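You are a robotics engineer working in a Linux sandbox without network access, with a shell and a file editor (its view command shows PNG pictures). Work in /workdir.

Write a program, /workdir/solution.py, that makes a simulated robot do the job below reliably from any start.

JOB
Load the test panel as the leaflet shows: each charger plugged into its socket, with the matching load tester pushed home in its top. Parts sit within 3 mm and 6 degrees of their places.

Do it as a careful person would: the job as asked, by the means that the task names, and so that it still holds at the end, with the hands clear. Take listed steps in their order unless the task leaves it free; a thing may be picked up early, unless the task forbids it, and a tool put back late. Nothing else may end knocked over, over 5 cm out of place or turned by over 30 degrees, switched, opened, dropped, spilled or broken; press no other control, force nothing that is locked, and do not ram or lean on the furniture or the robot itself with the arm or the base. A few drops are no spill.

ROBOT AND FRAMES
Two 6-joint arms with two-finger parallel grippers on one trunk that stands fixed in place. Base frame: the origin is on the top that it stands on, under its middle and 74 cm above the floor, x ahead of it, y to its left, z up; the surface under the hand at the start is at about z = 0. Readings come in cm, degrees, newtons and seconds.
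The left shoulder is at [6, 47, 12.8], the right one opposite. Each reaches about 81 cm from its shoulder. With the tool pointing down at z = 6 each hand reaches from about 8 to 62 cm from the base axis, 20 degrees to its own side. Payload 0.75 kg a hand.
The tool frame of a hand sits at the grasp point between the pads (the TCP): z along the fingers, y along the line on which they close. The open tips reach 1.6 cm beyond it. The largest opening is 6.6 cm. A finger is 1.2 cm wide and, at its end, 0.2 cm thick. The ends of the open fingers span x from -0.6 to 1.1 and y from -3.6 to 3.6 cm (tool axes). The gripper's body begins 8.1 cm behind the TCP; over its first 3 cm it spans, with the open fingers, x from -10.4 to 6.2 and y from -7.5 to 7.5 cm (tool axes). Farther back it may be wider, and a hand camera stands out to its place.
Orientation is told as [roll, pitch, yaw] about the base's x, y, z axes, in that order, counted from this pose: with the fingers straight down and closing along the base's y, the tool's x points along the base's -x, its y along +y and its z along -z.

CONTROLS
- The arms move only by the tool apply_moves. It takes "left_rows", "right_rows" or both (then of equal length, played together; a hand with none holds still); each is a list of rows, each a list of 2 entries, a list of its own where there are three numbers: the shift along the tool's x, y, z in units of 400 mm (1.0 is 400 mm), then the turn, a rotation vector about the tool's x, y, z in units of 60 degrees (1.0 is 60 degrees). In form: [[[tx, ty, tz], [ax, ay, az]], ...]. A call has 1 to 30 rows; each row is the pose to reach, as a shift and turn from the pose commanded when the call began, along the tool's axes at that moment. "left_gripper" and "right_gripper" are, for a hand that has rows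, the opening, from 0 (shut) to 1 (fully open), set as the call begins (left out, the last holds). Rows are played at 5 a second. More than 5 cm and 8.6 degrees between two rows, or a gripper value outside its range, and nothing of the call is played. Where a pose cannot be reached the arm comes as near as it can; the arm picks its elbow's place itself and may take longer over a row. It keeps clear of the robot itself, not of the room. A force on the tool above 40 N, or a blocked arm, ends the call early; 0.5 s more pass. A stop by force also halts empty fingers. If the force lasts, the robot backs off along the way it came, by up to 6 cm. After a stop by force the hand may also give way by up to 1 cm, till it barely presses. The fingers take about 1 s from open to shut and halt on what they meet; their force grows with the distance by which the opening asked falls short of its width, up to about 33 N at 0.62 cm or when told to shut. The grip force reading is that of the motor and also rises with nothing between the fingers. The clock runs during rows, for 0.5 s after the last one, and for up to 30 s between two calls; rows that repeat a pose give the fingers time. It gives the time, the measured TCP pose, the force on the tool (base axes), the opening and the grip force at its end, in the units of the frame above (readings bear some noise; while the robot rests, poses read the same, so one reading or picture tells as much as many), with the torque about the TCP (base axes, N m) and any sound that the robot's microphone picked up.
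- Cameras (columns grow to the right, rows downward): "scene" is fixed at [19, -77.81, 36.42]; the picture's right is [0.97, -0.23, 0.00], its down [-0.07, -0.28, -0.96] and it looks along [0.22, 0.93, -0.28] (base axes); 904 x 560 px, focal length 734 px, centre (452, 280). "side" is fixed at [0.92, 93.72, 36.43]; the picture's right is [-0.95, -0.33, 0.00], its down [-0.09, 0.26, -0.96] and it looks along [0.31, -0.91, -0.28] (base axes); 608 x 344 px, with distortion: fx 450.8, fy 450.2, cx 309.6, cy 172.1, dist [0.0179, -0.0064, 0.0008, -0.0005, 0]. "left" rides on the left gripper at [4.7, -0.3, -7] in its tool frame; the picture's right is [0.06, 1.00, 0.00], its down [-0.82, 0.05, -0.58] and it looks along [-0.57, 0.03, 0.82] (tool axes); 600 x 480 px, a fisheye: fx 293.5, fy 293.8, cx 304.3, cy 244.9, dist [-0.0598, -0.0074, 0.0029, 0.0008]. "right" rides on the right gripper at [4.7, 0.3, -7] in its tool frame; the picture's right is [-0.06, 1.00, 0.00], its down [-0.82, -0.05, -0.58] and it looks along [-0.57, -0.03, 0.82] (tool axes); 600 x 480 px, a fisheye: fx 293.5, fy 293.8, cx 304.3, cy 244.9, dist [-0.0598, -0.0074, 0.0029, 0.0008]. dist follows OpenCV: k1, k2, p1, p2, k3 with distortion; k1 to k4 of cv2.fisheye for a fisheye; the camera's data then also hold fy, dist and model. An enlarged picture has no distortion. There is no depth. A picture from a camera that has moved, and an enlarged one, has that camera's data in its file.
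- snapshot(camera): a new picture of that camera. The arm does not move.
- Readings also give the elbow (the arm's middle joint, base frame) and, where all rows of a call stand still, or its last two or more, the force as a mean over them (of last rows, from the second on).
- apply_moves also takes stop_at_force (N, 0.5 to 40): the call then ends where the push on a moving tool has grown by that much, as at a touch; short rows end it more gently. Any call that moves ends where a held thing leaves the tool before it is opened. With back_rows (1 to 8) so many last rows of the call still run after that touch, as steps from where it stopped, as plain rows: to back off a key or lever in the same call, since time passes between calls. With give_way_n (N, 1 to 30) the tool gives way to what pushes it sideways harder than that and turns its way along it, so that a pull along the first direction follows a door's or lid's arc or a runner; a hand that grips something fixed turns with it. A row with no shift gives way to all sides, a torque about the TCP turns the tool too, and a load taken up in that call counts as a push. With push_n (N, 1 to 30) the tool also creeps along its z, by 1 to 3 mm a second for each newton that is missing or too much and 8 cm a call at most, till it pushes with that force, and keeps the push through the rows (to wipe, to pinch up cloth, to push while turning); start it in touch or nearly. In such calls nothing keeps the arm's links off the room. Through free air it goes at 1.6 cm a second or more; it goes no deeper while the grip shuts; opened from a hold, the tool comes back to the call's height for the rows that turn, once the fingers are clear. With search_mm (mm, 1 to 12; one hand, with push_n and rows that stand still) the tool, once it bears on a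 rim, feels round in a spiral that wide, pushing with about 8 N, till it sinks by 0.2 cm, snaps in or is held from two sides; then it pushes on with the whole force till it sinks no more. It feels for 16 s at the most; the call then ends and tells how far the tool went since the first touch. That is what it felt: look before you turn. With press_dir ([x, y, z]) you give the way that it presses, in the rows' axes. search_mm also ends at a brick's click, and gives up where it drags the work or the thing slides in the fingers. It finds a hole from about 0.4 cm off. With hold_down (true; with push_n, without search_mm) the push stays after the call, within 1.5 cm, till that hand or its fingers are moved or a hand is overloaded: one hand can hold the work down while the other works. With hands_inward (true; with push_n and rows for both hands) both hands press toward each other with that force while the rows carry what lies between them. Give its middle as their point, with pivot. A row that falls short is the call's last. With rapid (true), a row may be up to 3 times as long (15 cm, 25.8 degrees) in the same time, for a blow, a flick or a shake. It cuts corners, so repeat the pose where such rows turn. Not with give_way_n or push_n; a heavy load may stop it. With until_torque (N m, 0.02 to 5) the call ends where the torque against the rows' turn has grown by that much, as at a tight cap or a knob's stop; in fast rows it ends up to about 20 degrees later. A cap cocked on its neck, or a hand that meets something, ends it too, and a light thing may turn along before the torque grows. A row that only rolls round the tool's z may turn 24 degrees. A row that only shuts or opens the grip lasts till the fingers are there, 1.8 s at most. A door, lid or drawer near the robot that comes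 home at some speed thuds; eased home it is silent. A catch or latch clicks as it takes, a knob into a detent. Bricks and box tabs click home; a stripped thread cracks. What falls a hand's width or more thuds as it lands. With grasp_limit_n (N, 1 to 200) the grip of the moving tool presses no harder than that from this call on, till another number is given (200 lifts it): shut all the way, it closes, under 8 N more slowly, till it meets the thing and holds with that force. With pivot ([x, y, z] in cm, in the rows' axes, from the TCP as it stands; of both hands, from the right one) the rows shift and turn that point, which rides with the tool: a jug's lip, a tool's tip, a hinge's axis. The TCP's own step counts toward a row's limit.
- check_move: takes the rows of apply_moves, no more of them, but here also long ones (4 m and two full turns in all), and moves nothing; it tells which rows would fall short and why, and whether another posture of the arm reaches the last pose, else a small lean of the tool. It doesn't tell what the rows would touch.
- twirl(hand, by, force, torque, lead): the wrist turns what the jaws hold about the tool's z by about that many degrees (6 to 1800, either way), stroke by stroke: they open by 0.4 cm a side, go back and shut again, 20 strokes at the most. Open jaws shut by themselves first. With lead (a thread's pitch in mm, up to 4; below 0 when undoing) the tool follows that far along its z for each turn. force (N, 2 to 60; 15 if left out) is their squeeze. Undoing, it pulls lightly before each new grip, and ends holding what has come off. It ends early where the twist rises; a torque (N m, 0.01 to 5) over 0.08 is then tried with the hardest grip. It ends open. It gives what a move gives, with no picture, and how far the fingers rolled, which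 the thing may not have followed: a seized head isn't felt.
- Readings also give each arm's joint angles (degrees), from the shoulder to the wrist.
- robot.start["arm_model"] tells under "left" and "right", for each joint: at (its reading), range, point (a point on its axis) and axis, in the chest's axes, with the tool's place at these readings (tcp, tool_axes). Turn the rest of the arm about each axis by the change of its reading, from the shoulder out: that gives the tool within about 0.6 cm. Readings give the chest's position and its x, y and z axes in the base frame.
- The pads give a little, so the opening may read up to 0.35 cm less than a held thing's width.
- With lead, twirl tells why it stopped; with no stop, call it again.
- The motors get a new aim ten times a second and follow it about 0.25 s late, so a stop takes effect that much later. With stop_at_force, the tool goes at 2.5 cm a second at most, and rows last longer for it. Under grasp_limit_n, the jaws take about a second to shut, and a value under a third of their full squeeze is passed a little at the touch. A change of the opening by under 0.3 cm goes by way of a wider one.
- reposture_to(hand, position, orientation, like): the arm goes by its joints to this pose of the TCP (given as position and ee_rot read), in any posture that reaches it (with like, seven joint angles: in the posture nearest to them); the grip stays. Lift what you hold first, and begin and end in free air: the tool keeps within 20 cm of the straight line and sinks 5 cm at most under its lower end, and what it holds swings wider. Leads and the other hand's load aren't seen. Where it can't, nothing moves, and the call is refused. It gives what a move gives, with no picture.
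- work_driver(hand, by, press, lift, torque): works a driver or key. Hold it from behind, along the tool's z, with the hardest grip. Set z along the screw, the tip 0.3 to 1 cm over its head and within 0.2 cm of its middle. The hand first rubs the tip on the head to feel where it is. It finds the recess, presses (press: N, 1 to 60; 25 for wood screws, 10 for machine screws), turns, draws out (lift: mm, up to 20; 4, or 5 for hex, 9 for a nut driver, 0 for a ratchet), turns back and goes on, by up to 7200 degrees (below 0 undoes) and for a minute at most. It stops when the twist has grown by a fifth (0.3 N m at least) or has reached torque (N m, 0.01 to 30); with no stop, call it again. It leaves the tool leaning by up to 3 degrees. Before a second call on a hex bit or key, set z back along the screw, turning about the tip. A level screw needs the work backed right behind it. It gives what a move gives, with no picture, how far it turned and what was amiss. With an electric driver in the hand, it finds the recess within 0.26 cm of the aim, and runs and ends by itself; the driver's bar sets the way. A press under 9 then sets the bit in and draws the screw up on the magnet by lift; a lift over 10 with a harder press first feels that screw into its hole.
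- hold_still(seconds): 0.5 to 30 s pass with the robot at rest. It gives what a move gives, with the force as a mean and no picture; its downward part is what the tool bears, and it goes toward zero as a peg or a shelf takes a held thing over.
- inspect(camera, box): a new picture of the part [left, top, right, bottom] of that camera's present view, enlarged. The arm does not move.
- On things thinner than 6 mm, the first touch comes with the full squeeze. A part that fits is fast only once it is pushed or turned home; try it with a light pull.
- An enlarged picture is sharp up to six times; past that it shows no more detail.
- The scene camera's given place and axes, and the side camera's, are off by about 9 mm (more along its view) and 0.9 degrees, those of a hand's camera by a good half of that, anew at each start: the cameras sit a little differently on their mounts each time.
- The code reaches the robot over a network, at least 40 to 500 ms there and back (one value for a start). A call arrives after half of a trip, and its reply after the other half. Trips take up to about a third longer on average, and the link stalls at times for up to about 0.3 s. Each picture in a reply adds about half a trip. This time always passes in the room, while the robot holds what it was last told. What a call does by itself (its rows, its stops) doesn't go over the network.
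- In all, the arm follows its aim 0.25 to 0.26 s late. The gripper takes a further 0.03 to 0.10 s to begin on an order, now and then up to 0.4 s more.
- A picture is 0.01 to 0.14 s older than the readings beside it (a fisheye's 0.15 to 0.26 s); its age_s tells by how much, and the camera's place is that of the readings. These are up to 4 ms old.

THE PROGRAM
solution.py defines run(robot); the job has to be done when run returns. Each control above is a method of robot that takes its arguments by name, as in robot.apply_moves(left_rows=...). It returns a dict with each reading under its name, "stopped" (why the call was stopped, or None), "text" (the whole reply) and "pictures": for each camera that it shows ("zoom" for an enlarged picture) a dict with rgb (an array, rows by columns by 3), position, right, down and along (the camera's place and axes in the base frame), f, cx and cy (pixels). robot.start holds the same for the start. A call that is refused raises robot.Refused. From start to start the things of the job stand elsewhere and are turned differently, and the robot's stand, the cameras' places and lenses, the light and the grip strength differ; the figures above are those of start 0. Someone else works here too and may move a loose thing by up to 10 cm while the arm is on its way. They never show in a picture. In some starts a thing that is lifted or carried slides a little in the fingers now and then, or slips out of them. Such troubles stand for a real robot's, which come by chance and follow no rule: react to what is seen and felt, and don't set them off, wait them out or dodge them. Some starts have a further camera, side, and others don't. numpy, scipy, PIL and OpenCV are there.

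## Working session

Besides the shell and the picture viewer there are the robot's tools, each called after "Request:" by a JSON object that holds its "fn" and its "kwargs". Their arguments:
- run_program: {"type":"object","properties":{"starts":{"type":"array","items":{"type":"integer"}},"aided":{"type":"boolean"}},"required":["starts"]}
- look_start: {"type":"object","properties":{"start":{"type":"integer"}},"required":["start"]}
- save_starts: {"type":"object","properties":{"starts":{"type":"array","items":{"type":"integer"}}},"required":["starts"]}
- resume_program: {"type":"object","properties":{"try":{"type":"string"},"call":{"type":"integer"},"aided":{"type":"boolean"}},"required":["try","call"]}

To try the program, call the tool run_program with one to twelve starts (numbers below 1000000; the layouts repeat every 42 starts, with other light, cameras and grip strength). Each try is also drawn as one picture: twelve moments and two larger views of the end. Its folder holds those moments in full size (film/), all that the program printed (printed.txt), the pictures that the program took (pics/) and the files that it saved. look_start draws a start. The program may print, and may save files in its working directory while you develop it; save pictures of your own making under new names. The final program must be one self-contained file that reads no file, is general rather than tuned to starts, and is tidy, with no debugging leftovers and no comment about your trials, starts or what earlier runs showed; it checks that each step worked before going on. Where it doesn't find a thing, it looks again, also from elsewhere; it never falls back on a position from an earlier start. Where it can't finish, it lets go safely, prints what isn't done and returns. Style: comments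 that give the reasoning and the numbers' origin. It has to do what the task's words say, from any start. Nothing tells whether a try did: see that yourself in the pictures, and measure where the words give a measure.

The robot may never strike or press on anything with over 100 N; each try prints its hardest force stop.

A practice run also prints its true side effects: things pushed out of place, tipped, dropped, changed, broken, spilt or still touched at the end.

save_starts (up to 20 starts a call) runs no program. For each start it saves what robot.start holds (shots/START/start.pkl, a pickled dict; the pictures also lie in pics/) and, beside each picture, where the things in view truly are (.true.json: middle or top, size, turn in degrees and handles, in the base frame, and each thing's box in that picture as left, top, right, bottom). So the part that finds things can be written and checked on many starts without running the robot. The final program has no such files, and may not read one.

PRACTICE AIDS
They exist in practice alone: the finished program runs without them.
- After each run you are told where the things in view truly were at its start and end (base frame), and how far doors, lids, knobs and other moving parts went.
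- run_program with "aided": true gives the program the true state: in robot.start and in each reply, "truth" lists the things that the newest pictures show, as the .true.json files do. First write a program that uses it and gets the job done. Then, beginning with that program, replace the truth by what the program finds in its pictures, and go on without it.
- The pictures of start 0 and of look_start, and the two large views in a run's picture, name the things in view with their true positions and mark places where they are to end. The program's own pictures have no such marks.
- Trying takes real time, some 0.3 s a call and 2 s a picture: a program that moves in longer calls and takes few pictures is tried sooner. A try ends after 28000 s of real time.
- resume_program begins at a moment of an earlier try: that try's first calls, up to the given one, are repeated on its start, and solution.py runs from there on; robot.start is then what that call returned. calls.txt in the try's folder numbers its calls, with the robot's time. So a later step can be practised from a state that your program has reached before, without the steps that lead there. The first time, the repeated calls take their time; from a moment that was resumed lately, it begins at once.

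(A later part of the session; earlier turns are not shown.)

```bash
cd /workdir && cat src/30_models.py src/40_arms.py
```

```text
# ---------------------------------------------------------------- the things' shapes

SOCKET_PITCH = np.array([9.0, 8.0])
DISC_RADIUS, HOLE_RADIUS, PIN_PITCH = 2.7, 0.3, 1.9
PANEL_HEIGHT = 5.0
PANEL_HALF = np.array([9.35, 12.85])
PANEL_COLOUR = np.array([138, 153, 166])
# Sockets 1 to 6 in the panel's frame, which sits in the middle of its top with x to the back row.
SOCKETS = [np.array([row / 2, column, 0]) * np.r_[SOCKET_PITCH, 0] for row in (1, -1) for column in (1, 0, -1)]


class Model:
    def likeness(self, picture, frame):
        """A function that rates colours as those of the thing's body, if it has such a colour."""
        return None


class PanelModel(Model):
    def __init__(self, fine=True):
        self.fine = fine

    def edges(self, eye):
        edges = Edges(eye, 0.3)
        for socket in SOCKETS:
            edges.circle(socket, DISC_RADIUS, BRIGHT)
            for side in (-1, 1) if self.fine else ():
                edges.circle(socket + side * PIN_PITCH / 2 * Y, HOLE_RADIUS, DARK)
        return edges.table()


class SlabModel(Model):
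    """The chargers' tray or the testers' rack: a dark block. Its frame sits in the middle of its foot."""

    def __init__(self, name, half_depth, half_width, height):
        self.name, self.half = name, np.array([half_depth, half_width, height / 2])
        self.solid = box(self.half * (-1, -1, 0), self.half * (1, 1, 2))
        self.level = height

    def paint(self, rgb):
        return lowest(greyness(rgb), ramp(rgb.mean(-1), 125, 100))

    def pattern(self, x, y):
        beyond = np.maximum(np.abs(x) - self.half[0], np.abs(y) - self.half[1])
        return (beyond < 0) & (beyond > -2.5), (beyond > 0.5) & (beyond < 3)

    def edges(self, eye):
        edges = Edges(eye, 0.5)
        edges.block(self.half[2] * Z, self.half, 0.05, ANY)
        return edges.table()


class LeafletModel(Model):
    """An A3 board that leans back by 30 degrees on a folded foot. Its frame sits under its lower edge."""

    name, level, HALF_WIDTH, HEIGHT = "leaflet", 0.4, 21.0, 30.3
    # The board's own frame has x up the board and z out of its face, like the panel drawn on it.
    BOARD = shift(0, 0, level) @ spin(Y, -60)
    solid = Solid([(x, y, z) for y in (-21.2, 21.2) for x, z in ((-0.3, 0), (15.0, 26.8), (19.3, 26.8), (19.3, 0))])

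    def paint(self, rgb):
        return PAINTS["white"](rgb)

    def pattern(self, x, y):
        beyond = np.maximum(-x, np.abs(y) - self.HALF_WIDTH)
        return (beyond < 0) & (x < 3), (beyond > 0.5) & (beyond < 4) & (x < 3)

    def edges(self, eye):
        edges = Edges(eye, 0.6)
        up = self.BOARD[:3, 0] * self.HEIGHT / 2
        edges.rectangle(self.BOARD[:3, 3] + up, up, self.HALF_WIDTH * Y, BRIGHT)
        return edges.table()


class PlanModel(Model):
    """The leaflet's drawing headed "from above": the loaded panel, dark on white paper."""

    SCALE, ON_LEAFLET = 0.45, LeafletModel.BOARD @ shift(6.7, -12.6, 0.5)

    def edges(self, eye):
        edges = Edges(eye, 0.2)
        edges.rectangle(np.zeros(3), *(np.diag(PANEL_HALF * self.SCALE) @ (X, Y)), DARK)
        for socket in SOCKETS:
            edges.circle(socket * self.SCALE, DISC_RADIUS * self.SCALE, ANY)
        return edges.table()


FURNITURE = [LeafletModel(), SlabModel("tray", 6.4, 9.85, 3.2), SlabModel("rack", 5.75, 8.0, 2.6)]


class FingersModel(Model):
    """Three straight edges of each finger as its own camera sees them, in the tool's frame."""

    LINES = np.array([[[0.89, 0.20, 1.08], [1.74, 1.78, -2.55], [1, 1, 0]],
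                      [[0.69, 0.00, 1.62], [0.04, -0.02, 1.59], [0, -1, 0]],
                      [[-0.16, 0.01, 1.31], [-2.07, 0.52, -3.57], [0, -1, 0]]])

    def __init__(self, gap):
        self.gap = gap

    def edges(self, eye):
        edges = Edges(eye, 0.12)
        lines = self.LINES + np.outer((1, 1, 0), self.gap / 2 * Y)
        edges.lines(*np.swapaxes(np.concatenate([lines, lines * (1, -1, 1)]), 0, 1), DARK)
        return edges.table()


# A finger as two convex pieces, the blade and the knuckle; y counts from the pad.
FINGER = [np.array([[0.8, 0, 1.65], [0.8, 0.15, 1.65], [-0.1, 0, 1.62], [-0.1, 0.15, 1.62],
                    [-2.7, 0.7, -5.35], [-2.7, 2.6, -5.35], [2.0, 2.25, -3.55], [2.0, 0.5, -3.55]]),
          np.array([[x, y, z] for y in (0.6, 2.75) for x, z in
                    ((2.0, -3.55), (2.65, -4.3), (2.7, -5.1), (1.9, -6.0), (1.9, -8.1), (-2.2, -8.1), (-2.7, -5.35))])]
FINGER_SOLIDS = [[Solid(piece * (1, side, 1)) for piece in FINGER] for side in (-1, 1)]


def finger_solids(tool, gap):
    return [piece.at(tool @ shift(0, side * gap / 2, 0))
            for side, pieces in zip((-1, 1), FINGER_SOLIDS) for piece in pieces]


class PartModel(Model):
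    """A charger or a tester. Its frame sits in the middle of its body and, once it is seated,
    has the panel's axes: x across its thickness, y across its width, z up."""

    def __init__(self, colour, half, radius, stem):
        self.colour, self.half, self.radius, self.stem = colour, np.array(half), radius, stem[2]
        self.body = box(-self.half, self.half)
        self.core = box(0.1 - self.half, self.half - 0.1)
        self.tip = -(self.half[2] + self.stem) * Z
        self.pieces = [self.body, box(self.tip - np.multiply(stem, (1, 1, 0)), self.tip + stem)]
        self.points = np.concatenate([piece.points for piece in self.pieces])
        # Patches of the body's faces: their middles, and their normals as long as their areas.
        spots = np.array([p for p in itertools.product((-1, -0.78, -0.39, 0, 0.39, 0.78, 1), repeat=3)
                          if np.sum(np.abs(p) == 1) == 1])
        self.skin = spots * self.half
        self.patches = np.fix(spots) * np.prod(self.half) / self.half * 4 / 25

    def edges(self, eye):
        outline, marks = Edges(eye), Edges(eye, 0.12)
        outline.block(np.zeros(3), self.half, self.radius, BODY)
        self.add_marks(marks)
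        rows = marks.table()
        return np.concatenate([outline.table(), rows[~self.core.hides(eye, rows[:, :3], 0.05)]])

    def likeness(self, picture, frame):
        points = self.skin[~self.core.hides(apply(inverse(frame), picture.eye), self.skin)]
        points = apply(frame, points)
        points = points[picture.shows(points)]
        if len(points) < 5:
            return None
        colours = picture.sample(picture.project(points))
        typical = colours[PAINTS[self.colour](colours) > 0.5]
        hue, level = tint(np.median(typical if len(typical) > 4 else colours, 0))

        def rate(rgb):
            other_hue, other_level = tint(rgb)
            slack = 0.14 + 0.3 * norm(hue)
            return np.exp(-0.5 * (norm(other_hue - hue) / slack) ** 2 - 0.5 * ((other_level - level) / 0.75) ** 2)
        return rate


class ChargerModel(PartModel):
    kind = "charger"
    PORT = np.array([0.37, 0.76])

    def __init__(self, colour):
        super().__init__(colour, (1.4, 2.2, 2.5), 0.4, (0.2, 1.15, 1.9))

    def add_marks(self, edges):
        # The port is dark and has a light rim, whose outer edge is the clearer one on a black body.
        port, kind = (self.PORT + 0.07, BRIGHT) if self.colour == "black" else (self.PORT, DARK)
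        edges.rectangle(self.half[2] * Z, port[0] * X, port[1] * Y, kind)
        edges.rods(self.tip + np.outer((-0.5, 0.5), PIN_PITCH * Y) + 0.95 * Z, np.array([Z, Z]) * 0.7, 0.2, ANY)


class TesterModel(PartModel):
    kind = "tester"
    PLUG = np.array([0.225, 0.6])
    LABEL = (1.35, 0.8, 0.55)

    def __init__(self, colour):
        super().__init__(colour, (0.65, 1.1, 2.6), 0.2, (*self.PLUG, 0.9))

    def add_marks(self, edges):
        height, half_width, half_height = self.LABEL
        for side in (-1, 1):
            edges.rectangle(height * Z + side * self.half[0] * X, half_width * Y, side * half_height * Z, DARK)
        edges.block(self.tip + self.stem / 2 * Z, np.r_[self.PLUG, self.stem / 2], 0.03, ANY)


def ramp(value, low, high):
    return np.clip((value - low) / (high - low), 0, 1)


def lead(rgb, a, b):
    """By how much colour channel a exceeds channel b, as a log ratio."""
    return np.log((rgb[..., a] + 12.0) / (rgb[..., b] + 12.0))


def lowest(*rates):
    return np.minimum.reduce(rates)


def greyness(rgb):
    """1 for a grey; the mat is greener by a lead of 0.27 and the wood is redder than blue by 0.3."""
    return lowest(ramp(lead(rgb, 1, 0), 0.22, 0.15), ramp(np.abs(lead(rgb, 0, 2) + 0.07), 0.22, 0.14))


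# How much a balanced colour looks like each paint; the bounds lie between the paints and what is near them.
PAINTS = {
    "green": lambda c: lowest(ramp(lead(c, 1, 2), 0.22, 0.4), ramp(lead(c, 1, 0), 0.1, 0.22)),
    "white": lambda c: lowest(greyness(c), ramp(lead(c, 0, 2), -0.15, -0.09), ramp(c.mean(-1), 85, 115)),
    "black": lambda c: lowest(np.maximum(greyness(c), ramp(c.mean(-1), 42, 30)), ramp(c.mean(-1), 135, 100)),
    "red": lambda c: ramp(lead(c, 0, 1), 0.3, 0.55),
    "yellow": lambda c: lowest(ramp(lead(c, 1, 2), 0.35, 0.55), ramp(lead(c, 0, 1), -0.1, 0.0)),
    "blue": lambda c: lowest(ramp(lead(c, 2, 0), 0.3, 0.5), ramp(lead(c, 2, 1), 0.15, 0.3)),
}
MODELS = {model.colour: model for model in [ChargerModel(colour) for colour in ("white", "black", "green")]
          + [TesterModel(colour) for colour in ("yellow", "red", "blue")]}

# ---------------------------------------------------------------- the arms

# Link lengths as robot.start["arm_model"] gives them: the elbow lies 30 cm up and 6 cm forward of
# the shoulder, the forearm is 30 cm long, and the three wrist axes meet 20 cm behind the TCP.
UPPER_ARM, FOREARM, WRIST = np.array([6.0, 0, 30.0]), 30.0, 20.0
HAND_DOWN = np.diag([-1.0, 1.0, -1.0])
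FLANGE = turn(-90 * Y) @ HAND_DOWN
# The joints' ranges less a reserve for sag. The elbow stays bent and the wrist bent one way, which
# keeps the arm off its singular postures and gives each pose exactly one set of joint angles.
JOINT_LOW = np.array([-150, -95, 24, -165, 14, -168])
JOINT_HIGH = np.array([150, 66, 168, 165, 121, 168])
OPEN = 6.6

# The gripper behind the fingers, measured in side views: rail, hand camera, the unused camera
# housing on the other side, motor and wrist.
HAND_SOLIDS = [box((-2.7, -7.5, -10.8), (2.7, 7.5, -8.1)),
               box((2.7, -1.3, -9.9), (6.3, 1.3, -6.9)),
               Solid([(x, y, z) for y in (-2.6, 2.6) for x, z in
                      ((-10.5, -10.4), (-11.9, -12.9), (-7.6, -14.8), (-3.5, -14.0), (-3.5, -12.0))]),
               box((-4.0, -2.6, -14.5), (2.4, 2.6, -9.3)),
               box((-3.3, -3.3, -22.5), (3.3, 3.3, -14.5))]


def surface_points(solid, spacing):
    """Points spread over a solid's surface."""
    points = []
    for a, b, c in solid.points[ConvexHull(solid.points).simplices]:
        count = int(max(norm(a - b), norm(b - c), norm(c - a)) / spacing * 2) + 1
        points += [a + (b - a) * i / count + (c - a) * j / count
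                   for i in range(count + 1) for j in range(count + 1 - i)]
    points = np.array(points)
    _, first = np.unique(np.floor(points / spacing), axis=0, return_index=True)
    return np.unique(np.concatenate([solid.points, points[first]]), axis=0)


HAND_POINTS = np.concatenate([surface_points(solid, size) for solid, size in zip(HAND_SOLIDS, (1.5, 1.3, 1.5, 2.5, 2.5))])
FINGER_POINTS = np.concatenate([surface_points(solid, size) for solid, size in zip(FINGER_SOLIDS[1], (0.8, 1.4))])


def finger_points(gap):
    points = FINGER_POINTS + gap / 2 * Y
    return np.concatenate([points, points * (1, -1, 1)])


def gripper_solids(tool, gap):
    return finger_solids(tool, gap) + [solid.at(tool) for solid in HAND_SOLIDS]


class Chain:
    """Closed-form kinematics of one arm: as its readings have it, or on its calibrated foot."""

    def __init__(self, start, hand, calibration=None):
        model = start["arm_model"][hand]
        self.hand, self.calibration = hand, calibration
        self.shoulder = np.add(model["point"][1], start["chest position"])
        self.sense = np.sign(model["axis"][0][2])  # the arms' turning joints are mirrored

    def base(self):
        return moved(self.calibration.foot(self.hand) if self.calibration else pose(), self.shoulder)

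    def links(self, joints):
        """The elbow's place, the wrist's place and the tool's pose."""
        q = np.moveaxis(joints, -1, 0)[..., None]
        base = self.base()
        axes = base[..., :3, :3] @ turn(self.sense * q[0] * Z) @ turn(q[1] * Y)
        elbow = base[..., :3, 3] + axes @ UPPER_ARM
        axes = axes @ turn((q[2] - 90) * Y)
        wrist = elbow + FOREARM * axes[..., 0]
        axes = axes @ turn(self.sense * q[3] * X) @ turn(q[4] * Y) @ turn(self.sense * q[5] * X) @ FLANGE
        return elbow, wrist, pose(axes, wrist + WRIST * axes[..., 2])

    def forward(self, joints):
        return self.links(joints)[2]

    def solve(self, tools):
        """Joint angles for a pose or a stack of poses; beyond its reach the arm is taken as straight."""
        tools = inverse(self.base()) @ tools
        wrist = tools[..., :3, 3] - WRIST * tools[..., :3, 2]
        upper, crook, span = norm(UPPER_ARM), np.arctan2(UPPER_ARM[0], UPPER_ARM[2]), norm(wrist)
        swing = np.arctan2(wrist[..., 1], wrist[..., 0])
        at_shoulder = np.arccos(np.clip((upper ** 2 + span ** 2 - FOREARM ** 2) / (2 * upper * span), -1, 1))
        at_elbow = np.arccos(np.clip((upper ** 2 + FOREARM ** 2 - span ** 2) / (2 * upper * FOREARM), -1, 1))
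        lean = np.arctan2(norm(wrist[..., :2]), wrist[..., 2]) - at_shoulder - crook
        bend = np.pi - at_elbow + crook
        dip = lean + bend - np.pi / 2
        ahead = np.stack([np.cos(swing) * np.cos(dip), np.sin(swing) * np.cos(dip), -np.sin(dip)], -1)
        side = np.stack([-np.sin(swing), np.cos(swing), 0 * swing], -1)
        m = np.stack([ahead, side, np.cross(ahead, side)], -2) @ tools[..., :3, :3] @ FLANGE.T
        return np.degrees(np.stack([self.sense * swing, lean, bend,
                                    self.sense * np.arctan2(m[..., 1, 0], -m[..., 2, 0]),
                                    np.arccos(np.clip(m[..., 0, 0], -1, 1)),
                                    self.sense * np.arctan2(m[..., 0, 1], m[..., 0, 2])], -1))


class Calibration:
    """A least-squares estimate of what is off at this start.

    The arms' true poses differ from their readings by a steady offset in each joint and in each arm's
    foot, and each hand camera sits a little off its mount. Every picture of the panel tells about all
    this and about the panel's place; a handful from different postures bring the model to about 1 mm.
    """

    # For each arm six joint offsets, its camera's twist and its foot's twist, then the panel's x, y and yaw.
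    SPREAD = np.array(2 * ([1.2, 0.6, 0.6, 3.0, 2.0, 2.5] + [0.5] * 6 + [0.35, 0.35, 0.15, 0.3, 0.3, 0.01])
                      + [100, 100, 30])

    def __init__(self):
        self.values, self.knows_panel = np.zeros(len(self.SPREAD)), False
        self.sightings, self.misfit = [], 0.0

    def offsets(self, hand):
        return self.values[..., 18 * HANDS.index(hand):][..., :6]

    def mount(self, hand):
        return from_twist(self.values[..., 18 * HANDS.index(hand):][..., 6:12])

    def foot(self, hand):
        return from_twist(self.values[..., 18 * HANDS.index(hand):][..., 12:18])

    def panel(self):
        return pose(turn(self.values[..., -1:] * Z), self.values[..., -3:] * (1, 1, 0) + PANEL_HEIGHT * Z)

    def add(self, miss, noise):
        """Take in a sighting, unless it is at odds with the rest; miss() is its disagreement with the values."""
        sightings = self.sightings + [(miss, np.linalg.inv(np.linalg.cholesky(noise)))]
        before = values = self.values
        for _ in range(3):
            self.values = values + 0.01 * np.eye(len(values) + 1, len(values), -1)  # as they are, and each one nudged
            errors = np.hstack([self.values / self.SPREAD] + [miss() @ scale.T for miss, scale in sightings])
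            values = values - np.linalg.lstsq((errors[1:] - errors[0]).T / 0.01, errors[0], rcond=None)[0]
        misfit = errors[0] @ errors[0]
        if misfit > self.misfit + 60:  # ten times what six good numbers add
            self.values = before
            return False
        self.values, self.sightings, self.misfit = values, sightings, misfit
        return True
```

```bash
cd /workdir && cat src/50_motion.py
```

```text
# ---------------------------------------------------------------- moving among things

class Setback(Exception):
    """A step did not go as planned; the robot takes a new look and tries again."""


class Part:
    """A charger or a tester, where it was last seen, and the socket at which it is seated, if any."""

    def __init__(self, model, frame):
        self.model, self.frame, self.socket = model, frame, None
        self.snapped, self.pushes, self.failures = False, 0, 0

    def __str__(self):
        return f"{self.model.colour} {self.model.kind}"

    @property
    def place(self):
        return self.frame[:3, 3]

    def solids(self):
        return [piece.at(self.frame) for piece in self.model.pieces]


def wall_at(x):
    return box((x, -150, 0), (150, 150, 150))


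class Bench:
    """What is known to stand on the bench."""

    # Until the things are found, all room counts as taken up to the leaflet's height, and from a little
    # beyond where the hands start.
    UNSEEN = 27.0

    def __init__(self, calibration, shoulders):
        self.calibration, self.floor = calibration, self.UNSEEN
        self.furniture, self.leaflet, self.parts = {"wall": wall_at(58)}, None, []
        # The trunk's foot with its post, which leans back, and each arm's plate, turret and shoulder.
        self.robot = [column((0, 0), 5.6, 6), column((0, 0), 4, 14), bar(np.array([0, 0, 12]), np.array([-27, 0, 62]), 3)]
        for x, y, _ in shoulders:
            self.robot += [column((x, y), 10, 1.2), column((x, y), 6.6, 8), column((x, y), 5, 16)]

    def panel_solid(self):
        return box(np.r_[-PANEL_HALF, -PANEL_HEIGHT], np.r_[PANEL_HALF, 0]).at(self.calibration.panel())

    def props(self, without=()):
        """What a part can rest on besides the bench itself, the panel first."""
        return ([self.panel_solid(), self.furniture["tray"], self.furniture["rack"]]
                + [part.solids()[0] for part in self.parts if part not in without])

    def solids(self, without=()):
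        solids = self.robot + list(self.furniture.values())
        if self.calibration.knows_panel:
            solids.append(self.panel_solid())
        return solids + [solid for part in self.parts if part not in without for solid in part.solids()]


class Arm:
    """One arm. Its callers speak of true poses; it turns them into rows and works off the sag."""

    # About how far, in cm, a degree of each joint carries the hand.
    SWEEP = np.array([0.8, 0.8, 0.7, 0.35, 0.35, 0.22])
    # The fingers are known and placed better than the rest, so they may come this much closer to things.
    FINGER_ALLOWANCE = 0.6
    # The arm trails its aim by a quarter of a second and cuts corners, hence this berth on longer ways.
    BERTH = 2.5
    # On its way the TCP keeps this high, so that it and its load pass over loose things wherever they lie.
    CRUISE = 12.0
    # Friction holds a joint till its aim has passed it by this much. These are the least values that the
    # readings show; the shoulder has more for each cm of reach, and sags by as much again.
    STICK, STICK_PER_CM = np.array([0.05, 0.45, 0.4, 0.05, 0.2, 0.1]), np.array([0, 0.011, 0, 0, 0, 0])
    # As check_move tells, the robot stops its hand 6.4 to 8 cm short of a box round the arm's foot.
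    GUARD, GUARDED = 6.4, box((-4.8, -3, 0), (3.8, 3, 5.4))

    def __init__(self, robot, hand, bench, senses):
        self.robot, self.hand, self.bench, self.senses = robot, hand, bench, senses
        self.calibration = bench.calibration
        self.motors, self.chain = Chain(robot.start, hand), Chain(robot.start, hand, bench.calibration)
        self.side = np.sign(self.chain.shoulder[1])
        self.foot = self.GUARDED.at(shift(*self.chain.shoulder[:2], 0))
        self.wariness = 1.8  # the room it likes to keep from that guard; more once the guard has stopped it
        self.reset_aim()
        self.nominal_eye = inverse(self.aim) @ Picture(robot.start["pictures"][hand]).frame
        self.part, self.hold = None, None  # what it holds, and that thing's pose in the tool's frame
        self.other, self.heard = None, ""
        self.gain = np.ones(3)  # takes out its camera's brightness and colour cast

    # -- what it reads

    def reading(self, name):
        return self.senses[f"{self.hand}_{name}"]

    def read_pose(self):
        angles = Rotation.from_euler("xyz", self.reading("ee_rot"), degrees=True)
        return pose(angles.as_matrix() @ HAND_DOWN, self.reading("position"))

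    @property
    def gap(self):
        return self.reading("finger_gap")

    @property
    def eye(self):
        return self.nominal_eye @ self.calibration.mount(self.hand)

    def true_joints(self, read_pose):
        return self.motors.solve(read_pose) + self.calibration.offsets(self.hand)

    @property
    def joints(self):
        return self.true_joints(self.read_pose())

    @property
    def tool(self):
        return self.chain.forward(self.joints)

    @property
    def load(self):
        return self.tool @ self.hold

    @property
    def snapped(self):
        """Whether a part was heard to snap home, and not to pop out again, since the fingers last shut."""
        return self.heard.rfind("snap") > self.heard.rfind("pop")

    @property
    def lag(self):
        """By how much each joint's aim lies beyond where sag and friction have left it."""
        return self.motors.solve(self.aim) - self.joints

    def reset_aim(self):
        self.aim = self.read_pose()  # the pose last commanded, in the readings' frame
        self.ways, self.lead = np.zeros(6), np.zeros(6)  # how each joint last turned, and its aim's lead for that

    # -- where it can go

    def reserve(self, joints):
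        """How far the true joint angles keep from their limits."""
        read = joints - self.calibration.offsets(self.hand)
        return np.minimum(read - JOINT_LOW, JOINT_HIGH - read).min(-1)

    def solids(self):
        elbow, wrist, tool = self.chain.links(self.joints)
        return gripper_solids(tool, self.gap) + [bar(self.chain.shoulder, elbow, 3.5), bar(elbow, wrist, 3.2)]

    def foot_room(self, joints, gap):
        """For a stack of postures, how far the hand keeps from the robot's own guard, which goes by the readings."""
        tools = self.motors.forward(joints - self.calibration.offsets(self.hand))
        points = apply(tools, np.concatenate([finger_points(gap), HAND_POINTS]))
        return least_clearance(points, [self.foot], self.GUARD + 6) - self.GUARD

    def room(self, joints, solids, gap, load=None, limit=5.0):
        """For a stack of postures, how far the arm and its load keep from the solids, the bench and itself."""
        elbow, wrist, tools = self.chain.links(joints)
        tips = apply(tools, finger_points(gap) if load is None else np.concatenate([finger_points(gap), load]))
        hand = apply(tools, HAND_POINTS)
        forearm = elbow[:, None] + np.linspace(0, 1, 11)[:, None] * (wrist - elbow)[:, None]
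        upper, reach = unit(elbow - self.chain.shoulder)[:, None], hand - self.chain.shoulder
        least = norm(reach - upper * np.clip(dot(reach, upper), 0, 30)[..., None]).min(1) - 4.5
        for points, girth in ((tips, -self.FINGER_ALLOWANCE), (hand, 0), (forearm, 4)):
            gaps = np.minimum(least_clearance(points, solids, limit + girth), points[..., 2].min(1) - self.bench.floor)
            least = np.minimum(least, gaps - girth)
        least = np.minimum(least, self.foot_room(joints, gap))
        # A small thing's corner could slip between the hand's points, so corners are tried the other way round.
        spikes = np.concatenate([solid.points for solid in solids])
        spikes = spikes[norm(spikes[:, None] - tools[::3, :3, 3]).min(1) < 30]
        if len(spikes):
            least = np.minimum(least, least_clearance(apply(inverse(tools), spikes), HAND_SOLIDS, limit))
        return least

    def raised(self, joints, rise, back=0.0):
        """The posture with the hand drawn back along its fingers and lifted, and pulled in if it must be."""
        tool = moved(self.chain.forward(joints) @ shift(0, 0, -back), rise * Z)
        wrist = apply(tool, -WRIST * Z) - self.chain.shoulder
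        allowed = np.sqrt(max(58.0 ** 2 - wrist[2] ** 2, 1))
        tool = moved(tool, -unit(wrist * (1, 1, 0)) * max(norm(wrist[:2]) - allowed, 0))
        offsets = self.calibration.offsets(self.hand)
        return np.clip(self.chain.solve(tool), JOINT_LOW + offsets, JOINT_HIGH + offsets)

    def route(self, goal):
        """A clear way to the goal's joint angles, as closely spaced postures with the room round each.

        It is the shortest way through a few lifted and a few scattered postures; legs are tested only
        when a way needs them. Near its ends it may be as tight as the ends themselves are.
        """
        solids = self.bench.solids(without=[self.part]) + self.other.solids()
        load = None if self.part is None else apply(self.hold, self.part.model.points)
        ends = np.array([self.joints, goal])
        end_room, end_places = self.room(ends, solids, self.gap, load), self.chain.forward(ends)[:, :3, 3]
        nodes = list(ends) + [self.raised(end, *lift) for end in ends
                              for lift in ((3, 0), (7, 0), (13, 0), (22, 0), (1, 6), (9, 9))]
        dice = np.random.default_rng(0)
        nodes += [self.raised(ends[0] + dice.random(6) * (goal - ends[0]) + dice.normal(0, 12, 6), dice.uniform(8, 30))
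                  for _ in range(30)]
        nodes = np.array(nodes)
        lengths = norm((nodes[:, None] - nodes) * self.SWEEP) + 2
        legs = {}
        for _ in range(150):
            total, before = dijkstra(lengths, indices=0, return_predecessors=True)
            if np.isinf(total[1]):
                break
            way = [1]
            while way[0] != 0:
                way.insert(0, before[way[0]])
            for a, b in zip(way, way[1:]):
                if (a, b) not in legs:
                    postures = np.linspace(nodes[a], nodes[b], int(lengths[a, b] / 1.5) + 2)
                    room = self.room(postures, solids, self.gap, load)
                    places = self.chain.forward(postures)[:, None, :3, 3]
                    away = norm(places - end_places)
                    needed = np.minimum((end_room - 0.25 + 0.3 * np.maximum(away - 6, 0)).min(1), self.BERTH)
                    height = np.minimum((end_places[:, 2] - 0.5 + 0.4 * np.maximum(away - 4, 0)).min(1), self.CRUISE)
                    if np.any(room < needed) or np.any(places[:, 0, 2] < height):
                        lengths[a, b] = np.inf
                        break
                    legs[a, b] = postures, room
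            else:
                return [np.concatenate(pieces) for pieces in zip(*(legs[pair] for pair in zip(way, way[1:])))]
        raise Setback(f"the {self.hand} arm finds no clear way")

    # -- moving

    def play(self, aims, **options):
        """Send commanded poses as rows. Returns why the robot stopped early, if it did."""
        for first in range(0, len(aims), 30):
            batch = aims[first:first + 30]
            twists = [to_twist(inverse(self.aim) @ aim) for aim in batch]
            rows = [[(twist[:3] / 40).tolist(), (twist[3:] / 60).tolist()] for twist in twists]
            reply = self.robot.apply_moves(**{f"{self.hand}_rows": rows}, **options)
            self.senses.update(reply)
            self.heard += str(reply.get("heard", ""))
            self.aim = batch[-1]
            short = reply.get(f"{self.hand} hand out of reach, approached as far as the arm can")
            self.wariness += 0.7 * ("robot's body" in str(short))
            if reply["stopped"] or short or "push_n" in options:
                self.reset_aim()  # the robot has chosen a new aim near where it is
                return reply["stopped"] or short
        return None

    def follow(self, postures, pace, rest=0):
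        """Go through closely spaced postures at a pace in cm a row.

        Each joint's aim leads it by what its friction takes, on top of whatever other lag is seen now.
        Rows are at most 4.5 cm and 7.5 degrees apart, a little inside what the robot takes.
        """
        ways = [self.ways]
        for step in np.diff(postures, axis=0):
            ways.append(np.where(np.abs(step) > 0.035, np.sign(step), ways[-1]))
        load = np.outer(norm((self.chain.links(postures)[1] - self.chain.shoulder)[:, :2]), self.STICK_PER_CM)
        leads = ways * (self.STICK + load) - load
        leads[0] = self.lead
        path = postures + self.lag - self.lead + leads
        self.ways, self.lead = ways[-1], leads[-1]
        aims = self.motors.forward(path)
        distance, angle = apart(aims[1:], aims[:-1])
        pace = np.broadcast_to(pace, len(aims))[1:]
        clock = np.r_[0, np.cumsum(np.maximum(distance / pace, angle / np.minimum(7.5, 3.5 * pace)) + 1e-6)]
        ticks = np.linspace(0, clock[-1], int(clock[-1]) + 2)[1:]
        aims = list(self.motors.forward(np.column_stack([np.interp(ticks, clock, joint) for joint in path.T])))
        stopped = self.play(aims + aims[-1:] * rest)
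        if stopped:
            raise Setback(f"the {self.hand} arm was stopped: {stopped}")

    def slide(self, target, tolerance=np.inf, pace=0.8):
        """Move the TCP in a straight line, and on while friction leaves it short. Returns by how much it misses."""
        for _ in range(3):
            self.follow(self.chain.solve(between(self.tool, target, np.linspace(0, 1, 8))), pace)
            miss = apart(self.tool, target)[0]
            if miss < tolerance:
                break
        return miss

    def travel(self, goal, rest=0):
        """Go to a posture on a clear way, slowly where it is tight."""
        postures, room = self.route(goal)
        pace = np.clip(0.8 * ndimage.minimum_filter1d(room, 5), 0.8, 4.0 if self.part is None else 3.0)
        self.follow(postures, pace, rest)

    def park(self):
        """Wait high up by the own shoulder, out of the other arm's way."""
        goal = self.chain.solve(pose(HAND_DOWN, (27, 50 * self.side, 34)))
        if norm((goal - self.joints) * self.SWEEP) > 8:
            self.travel(goal)

    def grip(self, gap):
        self.play([self.aim] * 2, **{f"{self.hand}_gripper": min(float(gap) / OPEN, 1.0)})

    def wait(self, seconds):
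        self.senses.update(self.robot.hold_still(seconds=seconds))

    # -- looking

    def vantage(self, target, direction, distance, roll=None, without=()):
        """A clear posture that sees the target from about that direction and distance, and how far off it is.

        The target is kept in the picture's upper half, where the fingers do not reach.
        """
        ahead = axes_from(direction, (0.1, 1, 0.05))
        directions = np.array([ahead @ turn(around * Z) @ turn(off * X) @ Z for off in (0, 10, 20, 32, 45)
                               for around in range(0, 360 if off else 1, 45)])
        hiders = self.bench.solids(without) + (self.other.solids() if self.other.part else [])
        eyes = [(target + way * distance * factor, angle_between(way, direction) / 12 + 4 * abs(factor - 1))
                for way in directions for factor in (0.85, 1, 1.25, 1.6)]
        eyes = [(eye, miss) for eye, miss in eyes if not any(solid.hides(eye, target, -0.1) for solid in hiders)]
        if not eyes:
            return None, np.inf
        places, misses = map(np.array, zip(*eyes))
        rolls, lifts = np.meshgrid(np.arange(-165, 181, 30.0), (8.0, 22.0, 34.0))
        rolls, lifts = rolls.ravel(), lifts.ravel()
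        cameras = pose(axes_from(target - places, (1, 0.01, -0.3)), places)[:, None] @ spin(Z, rolls) @ spin(X, -lifts)
        postures = self.chain.solve(cameras.reshape(-1, 4, 4) @ inverse(self.eye))
        misses = (misses[:, None] + np.abs(lifts - 22) / 20).ravel()
        costs = misses + norm((postures - self.joints) * self.SWEEP) / 60
        if roll is not None:
            costs += np.abs(postures[:, 5] - roll) / 40
        solids = self.bench.solids() + self.other.solids()
        order = np.argsort(costs)
        order = order[(self.reserve(postures) > 3)[order] & (self.chain.forward(postures)[order, 2, 3] > self.CRUISE)]
        for first in range(0, min(len(order), 900), 60):
            batch = order[first:first + 60]
            clear = batch[self.room(postures[batch], solids, self.gap, limit=3.5) > 3]
            if len(clear):
                return postures[clear[0]], misses[clear[0]]
        return None, np.inf

    def look(self, at=None, width=None):
        """A picture from this hand: the whole view, or so many cm of it round a point."""
        if at is None:
            data = self.robot.snapshot(camera=self.hand)["pictures"][self.hand]
        else:
            view = Picture(self.robot.start["pictures"][self.hand], self.tool @ self.eye)
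            half = np.clip(view.focal[0] * np.arctan(width / 2 / norm(at - view.eye)), 45, 200)
            middle = np.clip(view.project(at), half + 2, view.size - half - 2)
            data = self.robot.inspect(camera=self.hand, box=[int(v) for v in np.r_[middle - half, middle + half]])
            data = data["pictures"]["zoom"]
        return self.picture(data)

    def picture(self, data):
        picture = Picture(data)
        picture.read_tool = picture.frame @ inverse(self.nominal_eye)
        picture.arm, picture.gap, picture.others = self, self.gap, self.other.solids() + self.solids()[-2:]
        picture.load = [] if self.part is None else [piece.at(self.hold) for piece in self.part.model.pieces]
        self.place(picture)
        return picture

    def place(self, picture):
        """Give a picture the camera pose and the colours that the calibration now implies."""
        picture.rgb = (picture.raw * self.gain).astype(np.float32)
        picture.tool = self.chain.forward(self.true_joints(picture.read_tool))
        picture.frame = picture.tool @ self.eye
        picture.blockers = finger_solids(picture.tool, picture.gap) + picture.others
        picture.blockers += [piece.at(picture.tool) for piece in picture.load]

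    def find_mount(self, picture):
        """Calibrate the camera on its mount by where it sees its own fingers."""
        tool, camera = picture.tool, picture.frame
        picture.blockers = []
        found = max((fit([picture], FingersModel(picture.gap), tool @ shift(dx, dy, 0), camera,
                         [1, 1, 1, 2, 2, 2], [0.6, 0.3, 0.15, 0.08], prior=tool)
                     for dx in (-0.8, 0, 0.8) for dy in (-0.6, 0, 0.6)), key=lambda result: result.support)
        seen = inverse(found.frame) @ camera
        if found.support > 0.5:
            self.calibration.add(lambda: to_twist(inverse(self.eye) @ seen),
                                 found.covariance + np.diag([0.03 ** 2] * 3 + [0.1 ** 2] * 3))
        self.place(picture)
        return found.support > 0.5

    def learn(self, picture, panel_fit, pivot):
        """Calibrate by a picture in which the panel was fitted about the given pivot."""
        seen, pivot = (inverse(picture.frame) @ frame for frame in (panel_fit.frame, pivot))
        read = self.motors.solve(picture.read_tool)

        def miss():
            camera = self.chain.forward(read + self.calibration.offsets(self.hand)) @ self.eye
            return to_twist(inverse(pivot) @ inverse(camera) @ self.calibration.panel() @ inverse(seen) @ pivot)
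        # What the model leaves unexplained is about 0.07 cm and 0.15 degrees.
        noise = 2 * panel_fit.covariance + np.diag([0.08 ** 2] * 3 + [0.17 ** 2] * 3)
        return self.calibration.add(miss, noise)
```

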